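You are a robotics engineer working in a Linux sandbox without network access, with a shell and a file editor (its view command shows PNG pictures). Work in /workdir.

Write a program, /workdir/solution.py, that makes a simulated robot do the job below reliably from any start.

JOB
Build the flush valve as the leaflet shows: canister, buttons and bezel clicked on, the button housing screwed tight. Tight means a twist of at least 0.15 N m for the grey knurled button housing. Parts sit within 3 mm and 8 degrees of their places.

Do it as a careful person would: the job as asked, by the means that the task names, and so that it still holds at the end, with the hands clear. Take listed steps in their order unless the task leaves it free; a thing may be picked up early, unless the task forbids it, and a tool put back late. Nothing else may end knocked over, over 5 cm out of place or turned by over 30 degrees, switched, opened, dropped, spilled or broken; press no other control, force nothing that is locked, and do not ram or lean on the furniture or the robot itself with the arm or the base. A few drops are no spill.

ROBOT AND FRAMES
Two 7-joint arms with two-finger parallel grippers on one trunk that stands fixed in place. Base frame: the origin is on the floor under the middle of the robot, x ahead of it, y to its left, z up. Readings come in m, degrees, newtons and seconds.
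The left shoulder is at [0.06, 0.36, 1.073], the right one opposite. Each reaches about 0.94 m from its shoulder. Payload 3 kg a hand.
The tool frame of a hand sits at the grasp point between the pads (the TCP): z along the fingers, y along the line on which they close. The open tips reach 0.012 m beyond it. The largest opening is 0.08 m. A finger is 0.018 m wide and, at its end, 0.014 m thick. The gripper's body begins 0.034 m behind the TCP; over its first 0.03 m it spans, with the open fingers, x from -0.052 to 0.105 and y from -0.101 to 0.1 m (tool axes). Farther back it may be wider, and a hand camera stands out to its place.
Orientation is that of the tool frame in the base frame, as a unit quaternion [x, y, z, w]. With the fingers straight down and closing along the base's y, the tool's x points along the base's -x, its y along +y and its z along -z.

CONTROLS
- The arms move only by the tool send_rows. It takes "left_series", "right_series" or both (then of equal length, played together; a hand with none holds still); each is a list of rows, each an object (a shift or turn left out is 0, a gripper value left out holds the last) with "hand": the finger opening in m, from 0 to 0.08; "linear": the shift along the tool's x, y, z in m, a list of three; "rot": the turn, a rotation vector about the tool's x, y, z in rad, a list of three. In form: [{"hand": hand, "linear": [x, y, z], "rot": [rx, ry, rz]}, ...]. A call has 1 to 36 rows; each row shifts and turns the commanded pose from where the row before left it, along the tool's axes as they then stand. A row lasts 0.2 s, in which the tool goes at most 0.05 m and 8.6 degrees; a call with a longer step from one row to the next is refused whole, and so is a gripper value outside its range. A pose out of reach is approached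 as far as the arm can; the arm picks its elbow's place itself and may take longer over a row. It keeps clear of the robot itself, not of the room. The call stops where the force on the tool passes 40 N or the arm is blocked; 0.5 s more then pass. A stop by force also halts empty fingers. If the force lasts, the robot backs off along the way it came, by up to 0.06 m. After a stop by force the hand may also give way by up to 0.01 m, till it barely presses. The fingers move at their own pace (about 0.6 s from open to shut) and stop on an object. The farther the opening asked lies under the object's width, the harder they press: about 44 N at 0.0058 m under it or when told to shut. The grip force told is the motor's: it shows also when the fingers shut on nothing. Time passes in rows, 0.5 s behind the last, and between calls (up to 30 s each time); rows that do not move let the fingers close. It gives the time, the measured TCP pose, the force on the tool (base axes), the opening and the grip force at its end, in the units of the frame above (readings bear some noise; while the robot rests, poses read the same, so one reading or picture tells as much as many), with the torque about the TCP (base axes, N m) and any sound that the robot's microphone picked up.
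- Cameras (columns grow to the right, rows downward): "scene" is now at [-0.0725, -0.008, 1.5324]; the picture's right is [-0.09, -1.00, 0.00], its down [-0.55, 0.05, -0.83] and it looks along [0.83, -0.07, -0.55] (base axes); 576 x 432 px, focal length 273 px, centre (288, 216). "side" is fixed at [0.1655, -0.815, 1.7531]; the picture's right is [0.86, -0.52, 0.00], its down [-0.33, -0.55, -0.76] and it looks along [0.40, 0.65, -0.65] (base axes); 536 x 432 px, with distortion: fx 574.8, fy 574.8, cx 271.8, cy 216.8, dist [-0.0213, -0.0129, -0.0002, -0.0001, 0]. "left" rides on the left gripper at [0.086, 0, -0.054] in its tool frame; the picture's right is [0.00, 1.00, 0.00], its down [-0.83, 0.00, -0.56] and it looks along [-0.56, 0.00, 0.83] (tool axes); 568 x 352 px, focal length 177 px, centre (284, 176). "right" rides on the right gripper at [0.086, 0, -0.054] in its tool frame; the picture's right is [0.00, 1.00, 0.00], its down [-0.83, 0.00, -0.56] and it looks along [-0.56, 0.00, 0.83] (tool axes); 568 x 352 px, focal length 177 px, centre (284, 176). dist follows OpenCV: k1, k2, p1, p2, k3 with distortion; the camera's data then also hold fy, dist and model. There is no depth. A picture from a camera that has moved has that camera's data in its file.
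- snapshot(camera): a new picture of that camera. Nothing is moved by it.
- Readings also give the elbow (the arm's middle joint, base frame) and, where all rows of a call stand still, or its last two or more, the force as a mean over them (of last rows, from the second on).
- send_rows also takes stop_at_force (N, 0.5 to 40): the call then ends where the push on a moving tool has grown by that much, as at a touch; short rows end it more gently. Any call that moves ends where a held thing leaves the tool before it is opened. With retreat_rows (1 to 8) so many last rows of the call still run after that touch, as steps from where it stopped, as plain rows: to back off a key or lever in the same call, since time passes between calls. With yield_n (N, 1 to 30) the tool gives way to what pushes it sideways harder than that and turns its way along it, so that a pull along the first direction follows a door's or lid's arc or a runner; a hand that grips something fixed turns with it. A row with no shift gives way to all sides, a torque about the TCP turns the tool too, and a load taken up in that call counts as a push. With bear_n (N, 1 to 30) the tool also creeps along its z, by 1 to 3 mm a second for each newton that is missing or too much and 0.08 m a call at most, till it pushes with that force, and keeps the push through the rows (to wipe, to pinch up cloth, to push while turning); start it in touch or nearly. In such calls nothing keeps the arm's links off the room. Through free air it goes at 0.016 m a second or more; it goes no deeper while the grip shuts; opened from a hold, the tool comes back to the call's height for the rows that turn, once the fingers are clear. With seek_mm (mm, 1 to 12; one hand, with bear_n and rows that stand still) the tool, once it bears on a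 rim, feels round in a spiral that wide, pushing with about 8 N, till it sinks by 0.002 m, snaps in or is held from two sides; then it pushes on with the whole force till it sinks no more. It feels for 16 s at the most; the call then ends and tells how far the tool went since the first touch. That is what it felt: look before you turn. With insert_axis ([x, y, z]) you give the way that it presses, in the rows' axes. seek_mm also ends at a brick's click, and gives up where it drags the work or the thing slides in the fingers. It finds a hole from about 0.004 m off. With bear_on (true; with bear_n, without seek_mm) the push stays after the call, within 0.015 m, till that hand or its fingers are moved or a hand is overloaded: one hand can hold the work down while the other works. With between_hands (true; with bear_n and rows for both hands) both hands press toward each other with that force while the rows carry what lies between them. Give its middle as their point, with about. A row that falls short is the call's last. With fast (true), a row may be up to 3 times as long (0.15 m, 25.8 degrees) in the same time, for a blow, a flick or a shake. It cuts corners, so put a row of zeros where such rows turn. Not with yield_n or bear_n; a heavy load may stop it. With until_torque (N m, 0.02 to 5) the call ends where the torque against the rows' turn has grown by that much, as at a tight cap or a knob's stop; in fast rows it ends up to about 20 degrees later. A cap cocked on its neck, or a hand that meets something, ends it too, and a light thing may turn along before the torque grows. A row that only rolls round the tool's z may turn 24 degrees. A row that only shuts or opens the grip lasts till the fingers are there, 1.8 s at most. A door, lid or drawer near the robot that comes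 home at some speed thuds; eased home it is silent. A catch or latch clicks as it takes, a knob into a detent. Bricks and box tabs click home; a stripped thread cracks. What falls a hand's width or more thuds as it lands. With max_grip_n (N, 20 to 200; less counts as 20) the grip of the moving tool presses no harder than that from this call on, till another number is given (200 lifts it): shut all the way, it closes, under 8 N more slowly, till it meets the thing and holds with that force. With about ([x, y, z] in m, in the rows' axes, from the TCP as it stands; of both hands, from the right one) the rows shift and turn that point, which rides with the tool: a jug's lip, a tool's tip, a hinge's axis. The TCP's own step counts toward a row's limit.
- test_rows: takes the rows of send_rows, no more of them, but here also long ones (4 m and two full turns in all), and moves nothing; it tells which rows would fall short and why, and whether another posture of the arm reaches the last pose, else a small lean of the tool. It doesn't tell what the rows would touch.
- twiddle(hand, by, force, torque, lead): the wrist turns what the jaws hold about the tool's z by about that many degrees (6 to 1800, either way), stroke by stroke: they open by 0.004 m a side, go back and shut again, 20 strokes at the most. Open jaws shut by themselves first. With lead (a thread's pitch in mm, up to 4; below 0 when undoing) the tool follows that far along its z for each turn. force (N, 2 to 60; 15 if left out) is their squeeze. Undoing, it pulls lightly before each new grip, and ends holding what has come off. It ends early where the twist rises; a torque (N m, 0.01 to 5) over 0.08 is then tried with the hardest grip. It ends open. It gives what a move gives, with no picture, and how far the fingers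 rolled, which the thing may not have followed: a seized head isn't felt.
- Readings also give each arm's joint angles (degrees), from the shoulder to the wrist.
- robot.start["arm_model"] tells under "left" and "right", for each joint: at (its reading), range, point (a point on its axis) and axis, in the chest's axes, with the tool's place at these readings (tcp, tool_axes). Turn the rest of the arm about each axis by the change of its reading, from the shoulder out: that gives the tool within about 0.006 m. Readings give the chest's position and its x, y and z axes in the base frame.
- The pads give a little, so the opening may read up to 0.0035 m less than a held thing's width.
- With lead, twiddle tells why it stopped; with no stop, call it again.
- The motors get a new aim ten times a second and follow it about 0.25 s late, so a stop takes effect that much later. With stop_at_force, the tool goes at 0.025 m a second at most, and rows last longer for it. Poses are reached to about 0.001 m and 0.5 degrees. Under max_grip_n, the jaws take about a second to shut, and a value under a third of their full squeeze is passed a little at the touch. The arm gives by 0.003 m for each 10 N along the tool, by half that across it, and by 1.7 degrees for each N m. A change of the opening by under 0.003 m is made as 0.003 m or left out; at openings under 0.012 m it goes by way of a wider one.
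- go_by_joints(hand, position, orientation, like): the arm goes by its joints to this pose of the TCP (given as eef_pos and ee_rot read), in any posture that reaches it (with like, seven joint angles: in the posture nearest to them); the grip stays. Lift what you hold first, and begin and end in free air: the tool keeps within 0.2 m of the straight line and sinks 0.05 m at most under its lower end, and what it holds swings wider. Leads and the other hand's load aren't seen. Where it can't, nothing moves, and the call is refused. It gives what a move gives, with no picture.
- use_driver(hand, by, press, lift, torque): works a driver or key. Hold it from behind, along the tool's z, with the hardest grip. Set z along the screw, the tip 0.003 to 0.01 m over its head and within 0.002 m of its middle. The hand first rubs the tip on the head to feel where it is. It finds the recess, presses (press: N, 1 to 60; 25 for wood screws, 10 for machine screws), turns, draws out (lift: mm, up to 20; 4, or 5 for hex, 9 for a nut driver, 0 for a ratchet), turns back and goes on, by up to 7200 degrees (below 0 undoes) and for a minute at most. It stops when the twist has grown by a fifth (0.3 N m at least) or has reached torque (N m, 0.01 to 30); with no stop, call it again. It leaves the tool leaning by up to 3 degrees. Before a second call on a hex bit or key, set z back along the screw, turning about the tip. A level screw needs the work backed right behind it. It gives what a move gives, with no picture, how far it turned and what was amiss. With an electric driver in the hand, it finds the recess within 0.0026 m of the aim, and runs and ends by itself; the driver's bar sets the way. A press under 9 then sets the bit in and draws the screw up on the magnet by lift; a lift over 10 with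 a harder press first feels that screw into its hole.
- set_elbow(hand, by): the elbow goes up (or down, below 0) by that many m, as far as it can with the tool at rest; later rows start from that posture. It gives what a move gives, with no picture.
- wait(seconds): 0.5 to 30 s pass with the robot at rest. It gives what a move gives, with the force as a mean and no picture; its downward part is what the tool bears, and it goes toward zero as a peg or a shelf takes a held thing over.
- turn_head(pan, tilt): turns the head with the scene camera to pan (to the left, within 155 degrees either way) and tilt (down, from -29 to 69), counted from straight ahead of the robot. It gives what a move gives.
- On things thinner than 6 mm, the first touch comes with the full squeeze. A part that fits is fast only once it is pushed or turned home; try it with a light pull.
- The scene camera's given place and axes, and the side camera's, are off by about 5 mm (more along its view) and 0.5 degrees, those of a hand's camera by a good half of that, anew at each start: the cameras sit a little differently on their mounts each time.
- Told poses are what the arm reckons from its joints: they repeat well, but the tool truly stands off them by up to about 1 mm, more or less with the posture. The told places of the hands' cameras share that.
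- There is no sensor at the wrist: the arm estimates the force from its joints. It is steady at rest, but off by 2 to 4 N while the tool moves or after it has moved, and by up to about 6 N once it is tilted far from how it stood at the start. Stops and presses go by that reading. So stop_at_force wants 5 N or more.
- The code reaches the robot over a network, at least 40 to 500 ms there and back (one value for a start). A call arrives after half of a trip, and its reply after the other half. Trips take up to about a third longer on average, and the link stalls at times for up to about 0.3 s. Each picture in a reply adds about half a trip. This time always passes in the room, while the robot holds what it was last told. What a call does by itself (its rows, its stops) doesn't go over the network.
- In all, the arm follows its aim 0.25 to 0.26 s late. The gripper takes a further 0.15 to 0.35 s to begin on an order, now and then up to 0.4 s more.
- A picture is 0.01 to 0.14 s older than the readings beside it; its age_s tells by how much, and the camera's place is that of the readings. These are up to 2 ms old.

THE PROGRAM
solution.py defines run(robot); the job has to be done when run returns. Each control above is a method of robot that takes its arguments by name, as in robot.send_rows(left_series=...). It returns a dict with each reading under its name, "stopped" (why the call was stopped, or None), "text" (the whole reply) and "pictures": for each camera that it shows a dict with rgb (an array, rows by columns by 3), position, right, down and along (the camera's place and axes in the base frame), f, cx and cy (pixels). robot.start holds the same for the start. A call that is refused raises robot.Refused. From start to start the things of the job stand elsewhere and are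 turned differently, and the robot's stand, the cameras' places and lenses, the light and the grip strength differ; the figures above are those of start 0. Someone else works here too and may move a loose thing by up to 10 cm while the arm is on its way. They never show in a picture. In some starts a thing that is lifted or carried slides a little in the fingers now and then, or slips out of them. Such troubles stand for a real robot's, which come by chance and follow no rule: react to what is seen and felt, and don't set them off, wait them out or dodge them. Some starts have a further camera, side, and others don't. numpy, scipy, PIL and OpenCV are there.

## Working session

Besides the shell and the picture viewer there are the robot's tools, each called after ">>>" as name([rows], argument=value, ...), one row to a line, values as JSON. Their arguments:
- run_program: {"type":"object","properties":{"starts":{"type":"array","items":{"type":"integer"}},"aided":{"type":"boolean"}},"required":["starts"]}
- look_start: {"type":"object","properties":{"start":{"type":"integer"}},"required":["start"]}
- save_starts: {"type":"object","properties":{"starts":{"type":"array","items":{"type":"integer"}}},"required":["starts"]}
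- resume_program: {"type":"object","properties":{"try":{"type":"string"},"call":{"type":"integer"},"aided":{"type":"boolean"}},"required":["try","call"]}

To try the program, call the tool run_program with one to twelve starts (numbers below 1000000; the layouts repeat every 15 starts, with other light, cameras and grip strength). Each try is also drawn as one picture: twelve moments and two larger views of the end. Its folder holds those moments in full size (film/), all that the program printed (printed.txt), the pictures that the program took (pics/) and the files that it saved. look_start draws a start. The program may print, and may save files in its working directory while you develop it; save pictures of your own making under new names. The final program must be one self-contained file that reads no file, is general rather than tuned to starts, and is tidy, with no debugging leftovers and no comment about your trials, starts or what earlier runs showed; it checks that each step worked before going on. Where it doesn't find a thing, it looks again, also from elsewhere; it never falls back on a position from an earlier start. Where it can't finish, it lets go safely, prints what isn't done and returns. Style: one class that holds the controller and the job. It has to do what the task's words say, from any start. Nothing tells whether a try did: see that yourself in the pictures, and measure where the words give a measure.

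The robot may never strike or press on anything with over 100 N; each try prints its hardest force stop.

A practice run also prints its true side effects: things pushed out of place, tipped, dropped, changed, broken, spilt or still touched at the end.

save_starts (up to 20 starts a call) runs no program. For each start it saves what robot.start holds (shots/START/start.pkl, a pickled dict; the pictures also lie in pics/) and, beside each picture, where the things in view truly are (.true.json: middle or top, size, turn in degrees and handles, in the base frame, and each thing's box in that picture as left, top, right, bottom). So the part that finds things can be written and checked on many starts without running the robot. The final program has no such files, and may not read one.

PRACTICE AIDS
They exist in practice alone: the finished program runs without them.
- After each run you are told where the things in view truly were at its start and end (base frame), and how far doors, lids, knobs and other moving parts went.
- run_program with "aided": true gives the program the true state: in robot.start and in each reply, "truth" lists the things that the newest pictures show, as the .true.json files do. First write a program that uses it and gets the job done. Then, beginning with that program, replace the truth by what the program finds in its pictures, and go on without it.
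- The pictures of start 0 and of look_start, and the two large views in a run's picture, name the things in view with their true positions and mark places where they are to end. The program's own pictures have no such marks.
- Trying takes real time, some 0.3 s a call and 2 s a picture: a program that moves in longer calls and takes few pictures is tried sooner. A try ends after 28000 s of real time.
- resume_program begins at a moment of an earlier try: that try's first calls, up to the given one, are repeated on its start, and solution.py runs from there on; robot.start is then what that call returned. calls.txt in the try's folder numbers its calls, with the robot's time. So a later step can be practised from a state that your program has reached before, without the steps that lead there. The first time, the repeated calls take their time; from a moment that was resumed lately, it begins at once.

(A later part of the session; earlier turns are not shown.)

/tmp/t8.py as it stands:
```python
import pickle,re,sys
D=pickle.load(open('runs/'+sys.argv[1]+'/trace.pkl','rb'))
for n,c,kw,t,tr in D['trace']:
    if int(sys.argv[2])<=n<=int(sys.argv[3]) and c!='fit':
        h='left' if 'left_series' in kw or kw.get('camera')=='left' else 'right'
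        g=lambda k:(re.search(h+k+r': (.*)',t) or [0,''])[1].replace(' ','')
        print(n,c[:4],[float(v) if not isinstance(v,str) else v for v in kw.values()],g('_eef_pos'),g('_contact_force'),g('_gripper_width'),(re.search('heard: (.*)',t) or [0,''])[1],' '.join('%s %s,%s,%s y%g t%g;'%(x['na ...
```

>>> run_program(starts=[176,177,178,179,180,181,182,183,184,185,186,187], aided=true)

```text
start 176: the program ran to its end; ended at 1021 s after 572 calls; force stops 0; side effects: none; picture: runs/050_start176/film.png
truly, at the start (base frame, m): valve seat middle [0.753, -0.025, 0.782], turned -85.0 degrees; red seal washer middle [0.809, -0.182, 0.761], turned -87.0 degrees; black piston tube middle [0.86, 0.153, 0.792], turned -86.0 degrees; yellow float middle [0.634, 0.073, 0.756], turned -128.0 degrees; steel weight ring middle [0.579, 0.195, 0.745], turned -58.0 degrees; white overflow pipe middle [0.817, -0.322, 0.81], turned -87.0 degrees; orange pipe brace middle [0.719, 0.29, 0.745], turned -108.0 degrees; blue push rod middle [0.812, -0.237, 0.763], turned -87.0 degrees; green push rod middle [0.815, -0.277, 0.763], turned -87.0 degrees; blue valve canister middle [0.816, 0.279, 0.796], turned -120.0 degrees; grey knurled button housing middle [0.62, 0.326, 0.76], turned -82.0 degrees; large flush button middle [0.688, -0.188, 0.749], turned -78.0 degrees; small flush button middle [0.618, -0.1, 0.749], turned -109.0 degrees; chrome button bezel middle [0.618, -0.258, 0.756], turned -94.0 degrees; valve parts board middle [0.813, -0.252, 0.755], turned -87.0 degrees
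truly, at the end (base frame, m): valve seat middle [0.725, -0.019, 0.782], turned -86.0 degrees; red seal washer middle [0.723, -0.004, 0.779], turned -78.0 degrees; black piston tube middle [0.724, -0.003, 0.834], turned -88.0 degrees; yellow float middle [0.725, -0.004, 0.802], turned -127.0 degrees; steel weight ring middle [0.724, -0.004, 0.823], turned -60.0 degrees; white overflow pipe middle [0.729, -0.062, 0.824], turned 4.0 degrees; orange pipe brace middle [0.726, -0.032, 0.866], turned 93.0 degrees; blue push rod middle [0.725, 0.007, 0.91], turned -50.0 degrees; green push rod middle [0.724, -0.016, 0.91], turned -65.0 degrees; blue valve canister middle [0.725, -0.003, 0.832], turned -147.0 degrees; grey knurled button housing middle [0.725, -0.003, 0.891], turned -92.0 degrees; large flush button middle [0.725, 0.007, 0.925], turned 140.0 degrees; small flush button middle [0.724, -0.016, 0.925], turned -61.0 degrees; chrome button bezel middle [0.725, -0.003, 0.912], turned -93.0 degrees; valve parts board middle [0.813, -0.252, 0.755], turned -87.0 degrees
ring: the ring slipped out of the fingers
housing: the valve is not where it was
The flush valve is built.
done 1020.6 4 0

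start 177: the program ran to its end; ended at 816 s after 437 calls; force stops 0; side effects: none; picture: runs/050_start177/film.png
truly, at the start (base frame, m): valve seat middle [0.702, 0.007, 0.782], turned -123.0 degrees; red seal washer middle [0.813, -0.242, 0.761], turned -71.0 degrees; black piston tube middle [0.835, 0.076, 0.792], turned -89.0 degrees; yellow float middle [0.722, 0.171, 0.756], turned -104.0 degrees; steel weight ring middle [0.623, 0.134, 0.745], turned -68.0 degrees; white overflow pipe middle [0.857, -0.374, 0.81], turned -71.0 degrees; orange pipe brace middle [0.797, 0.3, 0.745], turned -97.0 degrees; blue push rod middle [0.83, -0.294, 0.763], turned -71.0 degrees; green push rod middle [0.843, -0.332, 0.763], turned -71.0 degrees; blue valve canister middle [0.931, 0.239, 0.796], turned -93.0 degrees; grey knurled button housing middle [0.586, 0.283, 0.76], turned -105.0 degrees; large flush button middle [0.837, -0.116, 0.749], turned -105.0 degrees; small flush button middle [0.657, -0.216, 0.749], turned -99.0 degrees; chrome button bezel middle [0.588, -0.24, 0.756], turned -127.0 degrees
truly, at the end (base frame, m): valve seat middle [0.702, 0.007, 0.782], turned -123.0 degrees; red seal washer middle [0.711, 0.02, 0.779], turned -22.0 degrees; black piston tube middle [0.71, 0.02, 0.834], turned -100.0 degrees; yellow float middle [0.71, 0.02, 0.802], turned -116.0 degrees; white overflow pipe middle [0.679, -0.029, 0.824], turned -12.0 degrees; orange pipe brace middle [0.696, -0.005, 0.866], turned -121.0 degrees; blue push rod middle [0.716, 0.028, 0.91], turned -48.0 degrees; green push rod middle [0.704, 0.009, 0.91], turned -40.0 degrees; blue valve canister middle [0.711, 0.02, 0.832], turned -113.0 degrees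; grey knurled button housing middle [0.711, 0.02, 0.891], turned -124.0 degrees; large flush button middle [0.716, 0.028, 0.925], turned -98.0 degrees; small flush button middle [0.704, 0.009, 0.925], turned -74.0 degrees; chrome button bezel middle [0.711, 0.02, 0.912], turned -124.0 degrees; valve parts board middle [0.835, -0.308, 0.755], turned -71.0 degrees
The flush valve is built.
done 815.9 4 0

start 178: the program ran to its end; ended at 820 s after 453 calls; force stops 0; side effects: none; picture: runs/050_start178/film.png
truly, at the start (base frame, m): valve seat middle [0.722, 0.007, 0.782], turned -61.0 degrees; red seal washer middle [0.783, -0.207, 0.761], turned -62.0 degrees; black piston tube middle [0.807, 0.218, 0.792], turned -91.0 degrees; yellow float middle [0.74, 0.163, 0.756], turned -81.0 degrees; steel weight ring middle [0.594, 0.104, 0.745], turned -124.0 degrees; white overflow pipe middle [0.848, -0.331, 0.81], turned -62.0 degrees; orange pipe brace middle [0.71, 0.298, 0.745], turned -94.0 degrees; blue push rod middle [0.808, -0.256, 0.763], turned -62.0 degrees; green push rod middle [0.827, -0.292, 0.763], turned -62.0 degrees; blue valve canister middle [0.815, 0.297, 0.796], turned -106.0 degrees; grey knurled button housing middle [0.64, 0.238, 0.76], turned -94.0 degrees; large flush button middle [0.692, -0.134, 0.749], turned -72.0 degrees; small flush button middle [0.781, -0.131, 0.749], turned -83.0 degrees; chrome button bezel middle [0.635, -0.267, 0.756], turned -117.0 degrees; valve parts board middle [0.815, -0.269, 0.755], turned -62.0 degrees
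truly, at the end (base frame, m): valve seat middle [0.723, 0.01, 0.782], turned -62.0 degrees; red seal washer middle [0.716, 0.023, 0.779], turned -4.0 degrees; black piston tube middle [0.716, 0.023, 0.834], turned 157.0 degrees; yellow float middle [0.716, 0.023, 0.802], turned -27.0 degrees; white overflow pipe middle [0.744, -0.028, 0.824], turned 54.0 degrees; orange pipe brace middle [0.73, -0.002, 0.866], turned 120.0 degrees; blue push rod middle [0.711, 0.032, 0.91], turned -81.0 degrees; green push rod middle [0.723, 0.012, 0.91], turned -42.0 degrees; blue valve canister middle [0.716, 0.023, 0.832], turned -126.0 degrees; grey knurled button housing middle [0.716, 0.023, 0.891], turned -59.0 degrees; large flush button middle [0.711, 0.032, 0.925], turned -151.0 degrees; small flush button middle [0.723, 0.012, 0.925], turned 161.0 degrees; chrome button bezel middle [0.716, 0.023, 0.912], turned -58.0 degrees; valve parts board middle [0.815, -0.269, 0.755], turned -62.0 degrees
The flush valve is built.
done 820.4 4 0

start 179: the program ran to its end; ended at 806 s after 463 calls; force stops 0; side effects: none; picture: runs/050_start179/film.png
truly, at the start (base frame, m): valve seat middle [0.74, -0.047, 0.782], turned -101.0 degrees; red seal washer middle [0.799, -0.198, 0.761], turned -75.0 degrees; black piston tube middle [0.887, 0.116, 0.792], turned -83.0 degrees; yellow float middle [0.787, 0.071, 0.756], turned -73.0 degrees; steel weight ring middle [0.676, 0.08, 0.745], turned -92.0 degrees; white overflow pipe middle [0.835, -0.333, 0.81], turned -75.0 degrees; orange pipe brace middle [0.743, 0.352, 0.745], turned -93.0 degrees; blue push rod middle [0.813, -0.251, 0.763], turned -75.0 degrees; green push rod middle [0.823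, -0.29, 0.763], turned -75.0 degrees; blue valve canister middle [0.856, 0.264, 0.796], turned -72.0 degrees; grey knurled button housing middle [0.587, 0.25, 0.76], turned -106.0 degrees; large flush button middle [0.593, -0.117, 0.749], turned -105.0 degrees; small flush button middle [0.714, -0.264, 0.749], turned -58.0 degrees; chrome button bezel middle [0.639, -0.26, 0.756], turned -114.0 degrees
truly, at the end (base frame, m): valve seat middle [0.715, -0.026, 0.782], turned -101.0 degrees; red seal washer middle [0.718, -0.011, 0.779], turned -36.0 degrees; black piston tube middle [0.718, -0.011, 0.834], turned -104.0 degrees; yellow float middle [0.718, -0.011, 0.802], turned -113.0 degrees; steel weight ring middle [0.718, -0.011, 0.823], turned -56.0 degrees; white overflow pipe middle [0.707, -0.068, 0.825], turned 6.0 degrees; orange pipe brace middle [0.713, -0.039, 0.866], turned 83.0 degrees; blue push rod middle [0.719, -0.001, 0.91], turned -43.0 degrees; green push rod middle [0.716, -0.023, 0.91], turned -53.0 degrees; blue valve canister middle [0.717, -0.01, 0.832], turned -92.0 degrees; grey knurled button housing middle [0.717, -0.01, 0.891], turned -98.0 degrees; large flush button middle [0.719, -0.001, 0.925], turned -61.0 degrees; small flush button middle [0.716, -0.023, 0.925], turned -7.0 degrees; chrome button bezel middle [0.717, -0.01, 0.912], turned -98.0 degrees; valve parts board middle [0.817, -0.265, 0.755], turned -75.0 degrees
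The flush valve is built.
done 806.4 4 0

start 180: the program ran to its end; ended at 829 s after 473 calls; force stops 0; side effects: none; picture: runs/050_start180/film.png
truly, at the start (base frame, m): valve seat middle [0.748, 0.018, 0.782], turned -122.0 degrees; red seal washer middle [0.796, -0.209, 0.761], turned -96.0 degrees; black piston tube middle [0.863, 0.108, 0.792], turned -74.0 degrees; yellow float middle [0.704, 0.176, 0.756], turned -95.0 degrees; steel weight ring middle [0.631, 0.098, 0.745], turned -100.0 degrees; white overflow pipe middle [0.781, -0.349, 0.81], turned -96.0 degrees; orange pipe brace middle [0.713, 0.311, 0.745], turned -80.0 degrees; blue push rod middle [0.79, -0.264, 0.763], turned -96.0 degrees; green push rod middle [0.786, -0.304, 0.763], turned -96.0 degrees; blue valve canister middle [0.808, 0.308, 0.796], turned -116.0 degrees; grey knurled button housing middle [0.593, 0.28, 0.76], turned -95.0 degrees; large flush button middle [0.647, -0.113, 0.749], turned -114.0 degrees; small flush button middle [0.713, -0.237, 0.749], turned -81.0 degrees; chrome button bezel middle [0.575, -0.167, 0.756], turned -99.0 degrees; valve parts board middle [0.789, -0.279, 0.755], turned -96.0 degrees
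truly, at the end (base frame, m): valve seat middle [0.72, -0.004, 0.782], turned -123.0 degrees; red seal washer middle [0.728, 0.009, 0.779], turned -88.0 degrees; black piston tube middle [0.728, 0.008, 0.834], turned -86.0 degrees; yellow float middle [0.728, 0.009, 0.802], turned -108.0 degrees; steel weight ring middle [0.728, 0.008, 0.823], turned -98.0 degrees; white overflow pipe middle [0.698, -0.041, 0.824], turned -33.0 degrees; orange pipe brace middle [0.713, -0.016, 0.866], turned 60.0 degrees; blue push rod middle [0.734, 0.016, 0.91], turned -75.0 degrees; green push rod middle [0.72, -0.002, 0.91], turned -68.0 degrees; blue valve canister middle [0.728, 0.008, 0.832], turned -142.0 degrees; grey knurled button housing middle [0.728, 0.008, 0.891], turned -128.0 degrees; large flush button middle [0.734, 0.016, 0.925], turned -132.0 degrees; small flush button middle [0.72, -0.002, 0.925], turned -79.0 degrees; chrome button bezel middle [0.728, 0.008, 0.912], turned -129.0 degrees; valve parts board middle [0.789, -0.279, 0.755], turned -96.0 degrees
The flush valve is built.
done 829.4 4 0

start 181: the program ran to its end; ended at 847 s after 441 calls; force stops 0; side effects: none; picture: runs/050_start181/film.png
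truly, at the start (base frame, m): valve seat middle [0.749, -0.016, 0.782], turned -57.0 degrees; red seal washer middle [0.801, -0.245, 0.761], turned -94.0 degrees; black piston tube middle [0.932, 0.15, 0.792], turned -123.0 degrees; yellow float middle [0.712, 0.119, 0.756], turned -93.0 degrees; steel weight ring middle [0.624, 0.054, 0.745], turned -52.0 degrees; white overflow pipe middle [0.792, -0.385, 0.81], turned -94.0 degrees; orange pipe brace middle [0.724, 0.266, 0.745], turned -121.0 degrees; blue push rod middle [0.798, -0.3, 0.763], turned -94.0 degrees; green push rod middle [0.795, -0.34, 0.763], turned -94.0 degrees; blue valve canister middle [0.827, 0.283, 0.796], turned -67.0 degrees; grey knurled button housing middle [0.581, 0.314, 0.76], turned -75.0 degrees; large flush button middle [0.834, -0.134, 0.749], turned -76.0 degrees; small flush button middle [0.673, -0.238, 0.749], turned -90.0 degrees; chrome button bezel middle [0.586, -0.119, 0.756], turned -84.0 degrees; valve parts board middle [0.797, -0.315, 0.755], turned -94.0 degrees
truly, at the end (base frame, m): valve seat middle [0.748, -0.014, 0.782], turned -57.0 degrees; black piston tube middle [0.74, -0.001, 0.834], turned -131.0 degrees; yellow float middle [0.74, -0.001, 0.802], turned -91.0 degrees; white overflow pipe middle [0.772, -0.049, 0.824], turned -147.0 degrees; orange pipe brace middle [0.756, -0.026, 0.866], turned 122.0 degrees; blue valve canister middle [0.741, -0.001, 0.832], turned -97.0 degrees; grey knurled button housing middle [0.741, -0.001, 0.891], turned -61.0 degrees; large flush button middle [0.736, 0.007, 0.925], turned -107.0 degrees; chrome button bezel middle [0.741, -0.001, 0.912], turned -59.0 degrees; valve parts board middle [0.796, -0.315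, 0.755], turned -94.0 degrees
The flush valve is built.
done 846.6 4 0

start 182: the program ran to its end; ended at 800 s after 457 calls; force stops 0; side effects: none; picture: runs/050_start182/film.png
truly, at the start (base frame, m): valve seat middle [0.709, 0.003, 0.782], turned -82.0 degrees; red seal washer middle [0.849, -0.187, 0.761], turned -89.0 degrees; black piston tube middle [0.823, 0.183, 0.792], turned -109.0 degrees; yellow float middle [0.595, 0.073, 0.756], turned -108.0 degrees; steel weight ring middle [0.653, 0.14, 0.745], turned -94.0 degrees; white overflow pipe middle [0.852, -0.327, 0.81], turned -89.0 degrees; orange pipe brace middle [0.747, 0.302, 0.745], turned -68.0 degrees; blue push rod middle [0.85, -0.242, 0.763], turned -89.0 degrees; green push rod middle [0.851, -0.282, 0.763], turned -89.0 degrees; blue valve canister middle [0.911, 0.174, 0.796], turned -87.0 degrees; grey knurled button housing middle [0.61, 0.32, 0.76], turned -66.0 degrees; large flush button middle [0.778, -0.101, 0.749], turned -61.0 degrees; small flush button middle [0.776, -0.205, 0.749], turned -83.0 degrees; chrome button bezel middle [0.611, -0.249, 0.756], turned -95.0 degrees; valve parts board middle [0.85, -0.257, 0.755], turned -89.0 degrees
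truly, at the end (base frame, m): valve seat middle [0.709, 0.003, 0.782], turned -83.0 degrees; red seal washer middle [0.707, 0.018, 0.779], turned -82.0 degrees; black piston tube middle [0.707, 0.018, 0.834], turned -123.0 degrees; yellow float middle [0.707, 0.018, 0.802], turned -113.0 degrees; steel weight ring middle [0.707, 0.018, 0.823], turned -97.0 degrees; white overflow pipe middle [0.715, -0.04, 0.824], turned 7.0 degrees; orange pipe brace middle [0.711, -0.011, 0.866], turned -83.0 degrees; blue valve canister middle [0.707, 0.018, 0.832], turned -91.0 degrees; grey knurled button housing middle [0.707, 0.018, 0.891], turned -83.0 degrees; large flush button middle [0.706, 0.028, 0.925], turned -114.0 degrees; small flush button middle [0.709, 0.005, 0.925], turned -16.0 degrees; chrome button bezel middle [0.707, 0.018, 0.912], turned -83.0 degrees; valve parts board middle [0.85, -0.257, 0.755], turned -89.0 degrees
The flush valve is built.
done 800.1 4 0

start 183: the program ran to its end; ended at 916 s after 489 calls; force stops 0; side effects: none; picture: runs/050_start183/film.png
truly, at the start (base frame, m): valve seat middle [0.72, -0.008, 0.782], turned -77.0 degrees; red seal washer middle [0.861, -0.191, 0.761], turned -93.0 degrees; black piston tube middle [0.827, 0.12, 0.792], turned -91.0 degrees; yellow float middle [0.733, 0.151, 0.756], turned -83.0 degrees; steel weight ring middle [0.648, 0.143, 0.745], turned -105.0 degrees; white overflow pipe middle [0.855, -0.33, 0.81], turned -93.0 degrees; orange pipe brace middle [0.669, 0.301, 0.745], turned -85.0 degrees; blue push rod middle [0.859, -0.246, 0.763], turned -93.0 degrees; green push rod middle [0.857, -0.286, 0.763], turned -93.0 degrees; blue valve canister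 middle [0.853, 0.26, 0.796], turned -74.0 degrees; grey knurled button housing middle [0.596, 0.283, 0.76], turned -94.0 degrees; large flush button middle [0.786, -0.112, 0.749], turned -113.0 degrees; small flush button middle [0.784, -0.24, 0.749], turned -113.0 degrees; chrome button bezel middle [0.63, -0.139, 0.756], turned -53.0 degrees; valve parts board middle [0.858, -0.261, 0.755], turned -93.0 degrees
truly, at the end (base frame, m): valve seat middle [0.723, -0.006, 0.782], turned -76.0 degrees; black piston tube middle [0.72, 0.008, 0.834], turned -96.0 degrees; yellow float middle [0.72, 0.008, 0.802], turned -14.0 degrees; white overflow pipe middle [0.734, -0.048, 0.824], turned 14.0 degrees; orange pipe brace middle [0.726, -0.02, 0.866], turned -78.0 degrees; blue valve canister middle [0.72, 0.008, 0.832], turned -99.0 degrees; grey knurled button housing middle [0.72, 0.008, 0.891], turned -85.0 degrees; large flush button middle [0.719, 0.018, 0.925], turned -168.0 degrees; chrome button bezel middle [0.72, 0.008, 0.912], turned -82.0 degrees; valve parts board middle [0.858, -0.261, 0.755], turned -93.0 degrees
float: the float slipped out of the fingers
housing: the housing is not where it was
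The flush valve is built.
done 915.8 4 0

start 184: the program ran to its end; ended at 1837 s after 720 calls; force stops 1, the hardest at 43 N; side effects: none; picture: runs/050_start184/film.png
truly, at the start (base frame, m): valve seat middle [0.721, -0.014, 0.782], turned -102.0 degrees; red seal washer middle [0.837, -0.17, 0.761], turned -82.0 degrees; black piston tube middle [0.836, 0.088, 0.792], turned -70.0 degrees; yellow float middle [0.706, 0.166, 0.756], turned -118.0 degrees; steel weight ring middle [0.601, 0.076, 0.745], turned -98.0 degrees; white overflow pipe middle [0.857, -0.309, 0.81], turned -82.0 degrees; orange pipe brace middle [0.722, 0.295, 0.745], turned -85.0 degrees; blue push rod middle [0.845, -0.224, 0.763], turned -82.0 degrees; green push rod middle [0.851, -0.264, 0.763], turned -82.0 degrees; blue valve canister middle [0.823, 0.274, 0.796], turned -73.0 degrees; grey knurled button housing middle [0.616, 0.282, 0.76], turned -108.0 degrees; large flush button middle [0.586, -0.122, 0.749], turned -54.0 degrees; small flush button middle [0.815, -0.107, 0.749], turned -57.0 degrees; chrome button bezel middle [0.614, -0.26, 0.756], turned -110.0 degrees
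truly, at the end (base frame, m): valve seat middle [0.722, -0.028, 0.776], turned -128.0 degrees; red seal washer middle [0.734, -0.018, 0.778], turned -132.0 degrees; black piston tube middle [0.69, 0.019, 0.765], turned -168.0 degrees; yellow float middle [0.706, 0.005, 0.768], turned -167.0 degrees; white overflow pipe middle [0.663, -0.034, 0.763], turned -172.0 degrees; orange pipe brace middle [0.624, 0.046, 0.765], turned -135.0 degrees; blue valve canister middle [0.672, 0.039, 0.768], turned -135.0 degrees; grey knurled button housing middle [0.626, 0.085, 0.768], turned -135.0 degrees; large flush button middle [0.586, -0.122, 0.749], turned -54.0 degrees; small flush button middle [0.815, -0.107, 0.749], turned -57.0 degrees; chrome button bezel middle [0.614, -0.26, 0.756], turned -110.0 degrees; valve parts board middle [0.847, -0.239, 0.755], turned -82.0 degrees
ring: the ring is not where it was
housing: the valve is not where it was
housing: there was no free spot for the housing
housing: the seat is not to be found
housing: the seat is not to be found
housing: the seat is not to be found
housing: the seat is not to be found
housing: the seat is not to be found
housing: the seat is not to be found
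giving up on the housing
Not done: housing, green rod, blue rod, small button, large button, bezel.
done 1836.5 1 1

start 185: the program ran to its end; ended at 887 s after 476 calls; force stops 0; side effects: none; picture: runs/050_start185/film.png
truly, at the start (base frame, m): valve seat middle [0.751, 0.03, 0.782], turned -125.0 degrees; red seal washer middle [0.837, -0.105, 0.761], turned -103.0 degrees; black piston tube middle [0.857, 0.207, 0.792], turned -86.0 degrees; yellow float middle [0.748, 0.169, 0.756], turned -82.0 degrees; steel weight ring middle [0.621, 0.128, 0.745], turned -101.0 degrees; white overflow pipe middle [0.805, -0.241, 0.81], turned -103.0 degrees; orange pipe brace middle [0.762, 0.34, 0.745], turned -63.0 degrees; blue push rod middle [0.824, -0.159, 0.763], turned -103.0 degrees; green push rod middle [0.815, -0.198, 0.763], turned -103.0 degrees; blue valve canister middle [0.932, 0.164, 0.796], turned -99.0 degrees; grey knurled button housing middle [0.612, 0.246, 0.76], turned -63.0 degrees; large flush button middle [0.623, -0.056, 0.749], turned -108.0 degrees; small flush button middle [0.735, -0.13, 0.749], turned -75.0 degrees; chrome button bezel middle [0.576, -0.127, 0.756], turned -91.0 degrees
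truly, at the end (base frame, m): valve seat middle [0.721, 0.008, 0.782], turned -122.0 degrees; red seal washer middle [0.729, 0.021, 0.779], turned -91.0 degrees; black piston tube middle [0.729, 0.021, 0.834], turned -94.0 degrees; yellow float middle [0.728, 0.02, 0.802], turned -95.0 degrees; steel weight ring middle [0.729, 0.02, 0.823], turned -83.0 degrees; white overflow pipe middle [0.699, -0.029, 0.825], turned -61.0 degrees; orange pipe brace middle [0.712, -0.003, 0.866], turned 58.0 degrees; blue push rod middle [0.733, 0.028, 0.91], turned -94.0 degrees; green push rod middle [0.72, 0.01, 0.91], turned -94.0 degrees; blue valve canister middle [0.728, 0.021, 0.832], turned -116.0 degrees; grey knurled button housing middle [0.728, 0.021, 0.891], turned -127.0 degrees; large flush button middle [0.733, 0.028, 0.925], turned -105.0 degrees; small flush button middle [0.72, 0.01, 0.925], turned -133.0 degrees; chrome button bezel middle [0.728, 0.021, 0.912], turned -127.0 degrees; valve parts board middle [0.821, -0.173, 0.755], turned -103.0 degrees
The flush valve is built.
done 886.6 4 0

start 186: the program ran to its end; ended at 887 s after 477 calls; force stops 0; side effects: none; picture: runs/050_start186/film.png
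truly, at the start (base frame, m): valve seat middle [0.777, 0.001, 0.782], turned -110.0 degrees; red seal washer middle [0.848, -0.248, 0.761], turned -111.0 degrees; black piston tube middle [0.861, 0.143, 0.792], turned -81.0 degrees; yellow float middle [0.703, 0.192, 0.756], turned -88.0 degrees; steel weight ring middle [0.578, 0.107, 0.745], turned -74.0 degrees; white overflow pipe middle [0.798, -0.379, 0.81], turned -111.0 degrees; orange pipe brace middle [0.788, 0.297, 0.745], turned -90.0 degrees; blue push rod middle [0.828, -0.3, 0.763], turned -111.0 degrees; green push rod middle [0.814, -0.337, 0.763], turned -111.0 degrees; blue valve canister middle [0.872, 0.253, 0.796], turned -99.0 degrees; grey knurled button housing middle [0.636, 0.256, 0.76], turned -90.0 degrees; large flush button middle [0.734, -0.11, 0.749], turned -93.0 degrees; small flush button middle [0.718, -0.217, 0.749], turned -91.0 degrees; chrome button bezel middle [0.6, -0.133, 0.756], turned -107.0 degrees; valve parts board middle [0.823, -0.314, 0.755], turned -111.0 degrees
truly, at the end (base frame, m): valve seat middle [0.741, 0.009, 0.782], turned -107.0 degrees; red seal washer middle [0.746, 0.023, 0.779], turned -89.0 degrees; black piston tube middle [0.746, 0.023, 0.834], turned -119.0 degrees; yellow float middle [0.745, 0.023, 0.802], turned -105.0 degrees; steel weight ring middle [0.745, 0.023, 0.823], turned -74.0 degrees; white overflow pipe middle [0.729, -0.033, 0.824], turned -40.0 degrees; orange pipe brace middle [0.737, -0.006, 0.866], turned -106.0 degrees; blue push rod middle [0.748, 0.032, 0.91], turned -89.0 degrees; blue valve canister middle [0.745, 0.023, 0.832], turned -116.0 degrees; grey knurled button housing middle [0.745, 0.023, 0.891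], turned -107.0 degrees; large flush button middle [0.748, 0.032, 0.925], turned -130.0 degrees; small flush button middle [0.742, 0.01, 0.925], turned -47.0 degrees; chrome button bezel middle [0.745, 0.023, 0.912], turned -105.0 degrees; valve parts board middle [0.823, -0.314, 0.755], turned -111.0 degrees
ring: the fingers did not shut on the ring
The flush valve is built.
done 887.0 4 0

start 187: the program ran to its end; ended at 947 s after 505 calls; force stops 0; side effects: none; picture: runs/050_start187/film.png
truly, at the start (base frame, m): valve seat middle [0.785, -0.039, 0.782], turned -95.0 degrees; red seal washer middle [0.833, -0.24, 0.761], turned -115.0 degrees; black piston tube middle [0.871, 0.073, 0.792], turned -84.0 degrees; yellow float middle [0.66, 0.067, 0.756], turned -69.0 degrees; steel weight ring middle [0.577, 0.099, 0.745], turned -63.0 degrees; white overflow pipe middle [0.774, -0.367, 0.81], turned -115.0 degrees; orange pipe brace middle [0.767, 0.316, 0.745], turned -82.0 degrees; blue push rod middle [0.81, -0.29, 0.763], turned -115.0 degrees; green push rod middle [0.793, -0.326, 0.763], turned -115.0 degrees; blue valve canister middle [0.917, 0.17, 0.796], turned -79.0 degrees; grey knurled button housing middle [0.596, 0.233, 0.76], turned -90.0 degrees; large flush button middle [0.638, -0.074, 0.749], turned -76.0 degrees; small flush button middle [0.783, -0.169, 0.749], turned -83.0 degrees; chrome button bezel middle [0.644, -0.154, 0.756], turned -50.0 degrees
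truly, at the end (base frame, m): valve seat middle [0.75, -0.022, 0.782], turned -93.0 degrees; black piston tube middle [0.751, -0.007, 0.834], turned -103.0 degrees; yellow float middle [0.752, -0.007, 0.802], turned -68.0 degrees; white overflow pipe middle [0.748, -0.065, 0.824], turned -29.0 degrees; orange pipe brace middle [0.75, -0.036, 0.866], turned -93.0 degrees; blue push rod middle [0.752, 0.003, 0.91], turned -77.0 degrees; green push rod middle [0.751, -0.021, 0.91], turned -89.0 degrees; blue valve canister middle [0.751, -0.007, 0.832], turned -98.0 degrees; grey knurled button housing middle [0.751, -0.007, 0.891], turned -92.0 degrees; large flush button middle [0.752, 0.003, 0.925], turned -49.0 degrees; chrome button bezel middle [0.751, -0.007, 0.912], turned -95.0 degrees; valve parts board middle [0.804, -0.303, 0.755], turned -115.0 degrees
ring: the ring is not where it was
The flush valve is built.
done 947.1 4 0
```

```bash
cd /workdir; python sm.py 050_start184 | cut -c1-700; grep -v "settle\|    fit" runs/050_start184/log.txt | sed -n '/checkpoint screw/,$p' | head -70 | cut -c1-220
```

```text
## runs/050_start184
44/102s washer right p15 15 -20 -3 d9 .80 g45.1 .68 h.75 H.75 o v9.35 <moved washer [  1.   0. -10.] yaw 1> .85 .40
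66/170s tube left p20 20 0 -3 d0 .87 g22.5 .89 .93 h.80 H.80 o v-0.24 .77
96/224s float left p0 0 10 0 d43 .78 g42.8 .83 .74 h.62 H.62 o v43.39 <moved float [  0.   0. -43.] yaw 0> .86 .66 .50 .36 .33 .44 .40 .25
121/274s ring left p0 0 0 -1 d22 <moved ring [-26. -75.   0.] yaw -13> .48 <the ring is not where it was> .90 .67 .27 .33 .25 .26 <found ring [575.2   0.6 740. ] yaw 0.0 tilt 0.0>
136/306s ring left p0 0 0 2 d22 .75 g35.9 .82 .66 h.69 H.69 o v21.66 <moved ring [  0.   0. -21.] yaw 1> .86 .64 .43 .34
162/362s canister left p5 5 0 0 d0 .90 g32.5 .83 .92 h.79 H.79 o v1.11 SNAP click28
187/413s pipe right p10 10 0 -57 d0 .81 .83 .28 g29.2 .71 .79 h.76 H.76 o v-0.7 .78
216/467s brace left p0 0 -84 -71 d0 .57 .40 g44.1 .80 .86 h.20 H.45 [-0.58 -0.05  4.94] swing 0.6 o v1.17 .92 .91 .59
244/521s housing left p0 0 20 59 d0 .94 g47.3 .77 .85 h.62 H.62 o POP v5.77 X X X X X X X X X X .24 .18 .19 .25 .24 .27 .25 .22 .26 .20 .28 .28 .27 .28 .30 <the valve is not where it was> <moved housing [-8.  8. -1.] yaw -11> <moved housing [ 17.  46. -52.] yaw -1> <there was no free spot for the housing> .26 .27 .30 .28 .28 .25 .22 .24 .24 .21 .22 .21 .16 .30 .30 .32 .31 .32 .33 .27 .26 .22 .27 .27 .29 .22 .93 .27 .26 .27 .24 .26 .25 .22 .23 .23 .27 .25 .25 .22 .26 .25 .27 .28 .26 .24 .21 .25 .23 .21 .22 .23 .19 .24 .23 .27 .26 .24 .18 .18 .26 .23 .17 .19 .26 .24 .27 .27 .28 .28 .29 .25 .21 .23 .20 .25 .24 .23 .22 <the seat is not to be found> .25 .25 .28 .26 .26 .24 .19 .24 .22 .23 .23 .22
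```

View /workdir/runs/050_start184/film.png

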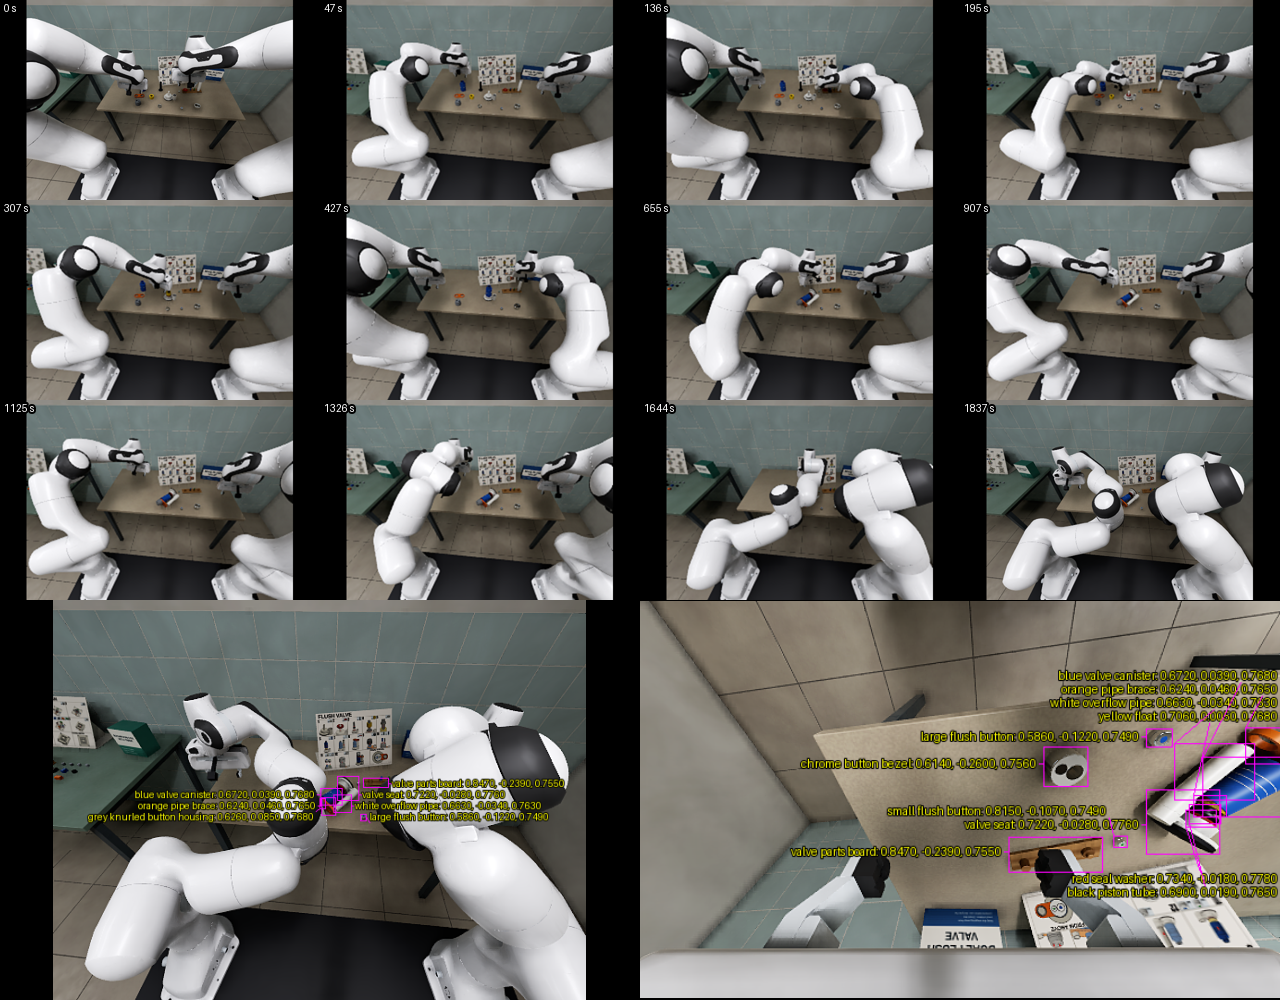

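```bash
cd /workdir && grep -v "    fit" runs/050_start184/log.txt | awk -F'[][ ]' '$2>=236 && $2<=305' | cut -c1-190; python /tmp/t8.py 050_start184 257 304 housing canister seat brace | cut -c1-260
```

```text
[236 506s]    settle [0.51 0.15 0.27]
[237 508s]    settle [ 0.41  0.25 -0.03]
[238 510s]    settle [ 0.01 -0.95 -0.23]
[239 513s]    settle [-0.21  0.19  0.08]
[240 515s] entry False [-0.02  0.07 20.07] 0.08 [-0.3, 1.4, -0.6] 43.9
[241 518s]   >> stopped in row 9 (left hand): the force on the tool changed by as much 
[241 518s] down  [0.38 0.37 1.17] 0.08 [0.5, 0.8, 0.4] 43.9
[244 521s] truth brace [717. -28. 861.] yaw -101.0 tilt 0.0;
[244 521s] == checkpoint brace
[244 521s] ===== housing left pitch 0 0 rolls 20 59 drop 0 
[253 537s]    settle [-0.43  0.14 -0.03]
[254 540s]    settle [ 0.17 -0.66 -0.13]
[255 542s]    settle [ 0.07 -0.36  0.27]
[256 544s] grip 47.300000000000004 32.0 [-0.7, -0.5, 2.3]
[263 556s] held 0.62 [-0.04  0.01 -0.62] swing 0.4
[264 559s]    settle [-0.    0.25 -0.23]
[265 561s] entry False [0.44 0.66 5.97] 0.03 [0.0, 1.1, 2.0] 47.300000000000004
[266 563s]   >> stopped in row 5 (left hand): the force on the tool changed by as much {'heard': 'pop'}
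[266 563s] down  [0.49 0.56 5.77] 0.15 [0.8, 0.0, -1.7] 47.300000000000004
[267 564s]    settle [0.15 0.1  0.  ]
[268 566s]   >> stopped in row 6 (left hand): the force on the tool changed by as much 
[268 566s] entry True [1.39 0.26 7.27] 0.15 [-0.2, 0.4, -2.5] 47.300000000000004
[269 568s]    settle [-0.18  0.33 -0.6 ]
[270 570s]    settle [-0.25  0.21 -0.6 ]
[271 573s]   >> stopped in row 7 (left hand): the force on the tool changed by as much 
[271 573s] entry True [0.56 0.58 7.17] 0.24 [0.5, -1.2, -1.2] 47.300000000000004
[272 574s]    settle [ 0.1   0.09 -0.6 ]
[273 576s]   >> stopped in row 7 (left hand): the force on the tool changed by as much 
[273 576s] entry True [-0.39 -0.15  7.37] 0.28 [0.7, -0.3, -1.6] 47.300000000000004
[274 578s]    settle [-0.04 -0.08 -0.4 ]
[275 580s]   >> stopped in row 7 (left hand): the force on the tool changed by as much 
[275 580s] entry True [ 1.11 -0.32  7.37] 0.09 [-0.9, 0.4, -1.2] 47.300000000000004
[276 581s]    settle [ 0.36 -0.45 -0.5 ]
[277 584s]    settle [-0.45 -0.46 -0.3 ]
[278 586s]    settle [-0.15  0.34  0.1 ]
[279 588s]   >> stopped in row 7 (left hand): the force on the tool changed by as much 
[279 588s] entry True [0.51 1.68 7.37] 0.09 [-2.0, 1.0, -0.5] 47.300000000000004
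[280 590s]    settle [-0.36 -0.25 -0.  ]
[281 592s]    settle [ 0.25 -0.   -0.6 ]
[282 594s]   >> stopped in row 7 (left hand): the force on the tool changed by as much 
[282 594s] entry True [-0.02  1.3   7.37] 0.20 [-1.5, 0.5, -0.2] 47.300000000000004
[283 596s]    settle [-0.19 -0.61 -0.1 ]
[284 598s]    settle [ 0.01  0.09 -0.1 ]
[285 600s]   >> stopped in row 7 (left hand): the force on the tool changed by as much 
[285 600s] entry True [-0.32 -0.03  7.67] 0.18 [-0.4, 1.1, -0.1] 47.300000000000004
[286 601s]    settle [-0.27  0.99 -1.  ]
[287 604s]    settle [-0.1  -0.68  0.7 ]
[288 606s]    settle [-0.11 -0.33  0.2 ]
[289 608s]   >> stopped in row 7 (left hand): the force on the tool changed by as much 
[289 608s] entry True [ 0.08 -1.53  7.37] 0.18 [0.9, 1.3, -0.9] 47.300000000000004
[290 609s]    settle [ 0.11 -0.13 -0.5 ]
[291 612s]   >> stopped in row 7 (left hand): the force on the tool changed by as much 
[291 612s] entry True [ 1.48 -0.93  7.27] 0.18 [0.5, 1.0, -0.7] 47.300000000000004
[292 613s]    settle [-0.21 -0.28 -0.2 ]
[293 615s]    settle [ 0.89 -0.28  0.  ]
[294 617s]    settle [ 0.18  0.52 -0.5 ]
[295 620s]    settle [ 0.28 -0.28 -0.1 ]
[296 622s]   >> stopped in row 7 (left hand): the force on the tool changed by as much 
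[296 622s] entry True [1.77 0.23 7.47] 0.25 [-0.5, 1.0, -0.2] 47.300000000000004
[303 632s] note the valve is not where it was
[303 632s] == checkpoint trouble
[304 642s]   >> stopped in row 21 (left hand): the force on the tool passed its limit  
[305 644s]   >> stopped in row 4 (left hand): the force on the tool changed by as much 
257 send [4.0] [0.6167,0.2814,0.8175] [0.0,0.4,-0.2] 0.0473  valsea 720,-13,740 y-102 t0; orabra 717,-28,861 y-101 t0; blucan 723,1,776 y-95 t0; grehou 616,282,780 y-108 t0;
258 send [17.0] [0.7,0.0399,0.9477] [-0.8,0.3,-1.2] 0.0473  valsea 720,-13,740 y-102 t0; orabra 717,-28,861 y-101 t0; blucan 723,1,776 y-95 t0; grehou 700,41,910 y-89 t0;
259 snap ['left']     valsea 720,-13,740 y-102 t0; orabra 717,-28,861 y-101 t0; blucan 723,1,776 y-95 t0; grehou 700,41,910 y-89 t0;
260 send [7.0] [0.7471,-0.038,0.9476] [-0.1,0.1,-1.5] 0.0473  valsea 720,-13,740 y-102 t0; orabra 717,-28,861 y-101 t0; blucan 723,1,776 y-95 t0; grehou 747,-37,909 y-88 t0;
261 snap ['left']     valsea 720,-13,740 y-102 t0; orabra 717,-28,861 y-101 t0; blucan 723,1,776 y-95 t0; grehou 747,-37,910 y-88 t0;
262 send [9.0] [0.723,0.0016,0.9384] [0.5,0.2,-2.3] 0.0473  valsea 720,-13,740 y-102 t0; orabra 717,-28,861 y-101 t0; blucan 723,1,776 y-95 t0; grehou 723,2,894 y-87 t0;
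263 snap ['left']     valsea 720,-13,740 y-102 t0; orabra 717,-28,861 y-101 t0; blucan 723,1,776 y-95 t0; grehou 723,2,894 y-87 t0;
264 send [5.0] [0.7225,0.0008,0.9281] [1.0,1.3,-0.9] 0.0473  valsea 720,-13,740 y-102 t0; orabra 717,-28,861 y-101 t0; blucan 723,1,776 y-95 t0; grehou 723,1,884 y-87 t1;
265 send [7.0, 10.0] [0.723,0.001,0.9208] [0.0,1.1,2.0] 0.0473  valsea 720,-13,740 y-102 t0; orabra 717,-27,861 y-101 t0; blucan 723,2,776 y-95 t0; grehou 723,2,877 y-87 t0;
266 send [5.0, 10.0] [0.723,0.0008,0.9206] [0.8,0.0,-1.7] 0.0473 pop valsea 720,-13,740 y-102 t0; orabra 717,-28,861 y-101 t0; blucan 723,2,776 y-95 t0; grehou 723,2,877 y-87 t0;
267 send [3.0] [0.7232,0.0008,0.9231] [0.3,-0.3,-4.2] 0.0473  valsea 720,-13,740 y-102 t0; orabra 717,-28,863 y-101 t0; blucan 723,2,778 y-95 t0; grehou 723,2,879 y-87 t0;
268 send [7.0, 10.0] [0.7239,0.0005,0.9221] [-0.2,0.4,-2.5] 0.0473  valsea 720,-13,740 y-102 t0; orabra 718,-28,862 y-101 t0; blucan 724,1,777 y-95 t0; grehou 724,1,878 y-87 t0;
269 send [3.0] [0.7218,0.0014,0.924] [-0.3,-0.6,-3.2] 0.0473  valsea 720,-13,740 y-102 t0; orabra 716,-27,864 y-101 t0; blucan 723,2,779 y-95 t0; grehou 722,2,880 y-87 t0;
270 send [7.0] [0.7218,0.0013,0.924] [0.8,-0.7,-2.8] 0.0473  valsea 720,-13,740 y-102 t0; orabra 716,-27,864 y-102 t1; blucan 723,2,779 y-95 t0; grehou 722,2,880 y-87 t0;
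271 send [7.0, 10.0] [0.723,0.0008,0.922] [0.5,-1.2,-1.2] 0.0473  valsea 720,-13,740 y-102 t0; orabra 717,-28,862 y-101 t1; blucan 723,2,777 y-95 t0; grehou 723,1,878 y-87 t0;
272 send [3.0] [0.7222,-0.0,0.9239] [0.6,-0.4,-3.3] 0.0473  valsea 720,-13,740 y-102 t0; orabra 717,-28,863 y-101 t1; blucan 723,1,779 y-95 t0; grehou 722,1,880 y-87 t0;
273 send [7.0, 10.0] [0.7223,0.0003,0.9222] [0.7,-0.3,-1.6] 0.0473  valsea 720,-13,740 y-102 t0; orabra 717,-28,861 y-101 t1; blucan 723,1,777 y-95 t0; grehou 723,1,878 y-87 t0;
274 send [3.0] [0.7229,-0.0003,0.9243] [-0.7,-0.2,-3.6] 0.0473  valsea 720,-13,740 y-102 t0; orabra 718,-28,863 y-101 t1; blucan 724,1,779 y-95 t1; grehou 723,0,880 y-87 t1;
275 send [7.0, 10.0] [0.7236,-0.0,0.9222] [-0.9,0.4,-1.2] 0.0473  valsea 720,-13,740 y-102 t0; orabra 718,-28,861 y-101 t1; blucan 724,1,777 y-95 t0; grehou 724,1,878 y-87 t0;
276 send [3.0] [0.723,0.0013,0.9242] [-0.9,-0.6,-3.3] 0.0473  valsea 720,-13,740 y-102 t0; orabra 717,-27,863 y-101 t1; blucan 723,2,779 y-95 t0; grehou 723,2,880 y-87 t0;
277 send [7.0] [0.7225,0.0013,0.9244] [-1.0,-0.3,-3.1] 0.0473  valsea 720,-13,740 y-102 t0; orabra 717,-27,863 y-101 t1; blucan 722,2,779 y-95 t0; grehou 723,2,880 y-87 t0;
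278 send [7.0] [0.7228,0.0021,0.9248] [-2.0,0.2,-1.9] 0.0473  valsea 720,-13,740 y-102 t0; orabra 717,-26,864 y-101 t1; blucan 722,3,780 y-95 t0; grehou 723,3,881 y-87 t0;
279 send [7.0, 10.0] [0.723,0.002,0.9222] [-2.0,1.0,-0.5] 0.0473  valsea 720,-13,740 y-102 t0; orabra 717,-26,861 y-101 t2; blucan 723,2,777 y-95 t0; grehou 723,3,878 y-87 t0;
280 send [3.0] [0.7212,0.001,0.9247] [-1.6,0.4,-2.1] 0.0473  valsea 720,-13,740 y-102 t0; orabra 715,-27,863 y-101 t2; blucan 722,2,780 y-95 t0; grehou 722,2,881 y-87 t0;
281 send [7.0] [0.7219,0.0012,0.9241] [-2.0,0.4,-2.4] 0.0473  valsea 720,-13,740 y-102 t0; orabra 716,-27,861 y-102 t3; blucan 723,2,779 y-95 t1; grehou 722,2,880 y-87 t1;
282 send [7.0, 10.0] [0.7224,0.0016,0.9222] [-1.5,0.5,-0.2] 0.0473  valsea 720,-13,740 y-102 t0; orabra 716,-27,860 y-102 t3; blucan 723,2,777 y-95 t0; grehou 723,2,878 y-87 t0;
283 send [3.0] [0.7211,-0.0009,0.9246] [-1.9,0.6,-2.2] 0.0473  valsea 720,-13,740 y-102 t0; orabra 715,-29,861 y-102 t3; blucan 722,0,779 y-95 t1; grehou 721,0,880 y-87 t1;
284 send [7.0] [0.7213,-0.0002,0.9246] [-1.0,0.6,-2.0] 0.0473  valsea 720,-13,740 y-102 t0; orabra 715,-28,862 y-101 t3; blucan 722,1,779 y-95 t1; grehou 722,1,880 y-87 t1;
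285 send [7.0, 10.0] [0.7223,0.0004,0.9225] [-0.4,1.1,-0.1] 0.0473  valsea 720,-13,740 y-102 t0; orabra 716,-27,859 y-101 t4; blucan 723,1,777 y-95 t0; grehou 723,1,878 y-87 t0;
286 send [3.0] [0.7221,-0.0002,0.924] [-0.4,2.4,-3.5] 0.0473  valsea 720,-13,740 y-102 t0; orabra 716,-28,860 y-101 t4; blucan 723,1,779 y-95 t1; grehou 722,1,880 y-87 t1;
287 send [7.0] [0.7223,-0.0017,0.9257] [-0.4,2.9,-2.1] 0.0473  valsea 720,-13,740 y-102 t0; orabra 717,-29,865 y-101 t1; blucan 723,-1,780 y-95 t1; grehou 723,-1,881 y-87 t1;
288 send [6.0] [0.7222,-0.0013,0.9252] [0.1,1.5,-3.4] 0.0473  valsea 720,-13,740 y-102 t0; orabra 717,-29,865 y-101 t1; blucan 723,0,780 y-95 t1; grehou 723,-1,881 y-87 t1;
289 send [7.0, 10.0] [0.7227,-0.0011,0.9222] [0.9,1.3,-0.9] 0.0473  valsea 720,-13,740 y-102 t0; orabra 717,-29,861 y-101 t2; blucan 723,0,777 y-95 t0; grehou 723,0,878 y-87 t0;
290 send [3.0] [0.7238,-0.0006,0.9242] [0.2,0.5,-3.0] 0.0473  valsea 720,-13,740 y-102 t0; orabra 718,-29,860 y-101 t4; blucan 724,0,779 y-95 t0; grehou 724,0,880 y-87 t0;
291 send [7.0, 10.0] [0.7241,-0.0005,0.9221] [0.5,1.0,-0.7] 0.0473  valsea 720,-13,740 y-102 t0; orabra 718,-28,858 y-101 t4; blucan 725,0,777 y-95 t0; grehou 724,0,878 y-87 t0;
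292 send [3.0] [0.7237,0.0007,0.9244] [-0.5,0.7,-3.7] 0.0473  valsea 720,-13,740 y-102 t0; orabra 718,-27,860 y-101 t5; blucan 724,1,779 y-95 t0; grehou 724,1,881 y-87 t0;
293 send [7.0] [0.7248,0.0007,0.9246] [-1.1,0.5,-3.5] 0.0473  valsea 720,-13,740 y-102 t0; orabra 719,-27,860 y-101 t5; blucan 725,2,780 y-95 t0; grehou 725,1,881 y-87 t0;
294 send [7.0] [0.7241,0.0012,0.9241] [-0.2,0.0,-1.5] 0.0473  valsea 720,-13,740 y-102 t0; orabra 718,-26,859 y-101 t6; blucan 724,3,779 y-95 t1; grehou 724,2,880 y-87 t1;
295 send [7.0] [0.7242,0.0004,0.9245] [-0.6,1.1,-1.7] 0.0473  valsea 720,-13,740 y-102 t0; orabra 718,-27,859 y-101 t6; blucan 723,1,779 y-95 t1; grehou 724,1,880 y-87 t1;
296 send [7.0, 10.0] [0.7243,0.0004,0.9223] [-0.5,1.0,-0.2] 0.0473  valsea 720,-13,740 y-102 t0; orabra 718,-27,857 y-101 t6; blucan 724,2,777 y-95 t0; grehou 724,1,878 y-87 t0;
297 send [3.0] [0.7229,0.0005,0.9371] [-0.4,1.0,-1.7] 0.0473  valsea 720,-13,740 y-102 t0; orabra 717,-27,872 y-101 t6; blucan 722,1,792 y-95 t0; grehou 723,1,893 y-87 t0;
298 send [9.0] [0.7454,-0.0384,0.9478] [0.8,1.8,-1.8] 0.0473  valsea 749,-33,739 y-136 t6; orabra 731,-57,875 y-131 t10; blucan 753,-32,799 y-95 t6; grehou 747,-37,900 y-87 t6;
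299 snap ['left']     valsea 749,-33,739 y-136 t6; orabra 731,-57,875 y-131 t10; blucan 753,-32,799 y-95 t6; grehou 747,-37,900 y-87 t6;
300 send [7.0] [0.6999,0.0388,0.9476] [1.0,0.5,-2.9] 0.0473  valsea 730,38,739 y-50 t7; orabra 722,19,881 y-53 t8; blucan 708,45,799 y-95 t7; grehou 702,41,899 y-87 t7;
301 snap ['left']     valsea 730,38,739 y-50 t7; orabra 722,19,881 y-53 t8; blucan 708,45,799 y-95 t7; grehou 702,41,899 y-87 t7;
302 send [9.0] [0.7221,0.0011,0.9379] [-1.8,3.0,-3.1] 0.0473  valsea 745,8,735 y-56 t9; orabra 745,-17,870 y-52 t10; blucan 732,10,788 y-95 t9; grehou 724,3,889 y-87 t9;
303 snap ['left']     valsea 745,8,735 y-56 t9; orabra 745,-17,870 y-52 t10; blucan 732,10,788 y-95 t9; grehou 724,3,889 y-87 t9;
304 send [21.0] [0.604,0.0373,0.8258] [-0.7,1.0,3.7] 0.047  valsea 731,-57,710 y-139 t70; orabra 636,16,738 y171 t79; blucan 673,-3,774 y-122 t86; grehou 617,30,782 y-123 t86;
```

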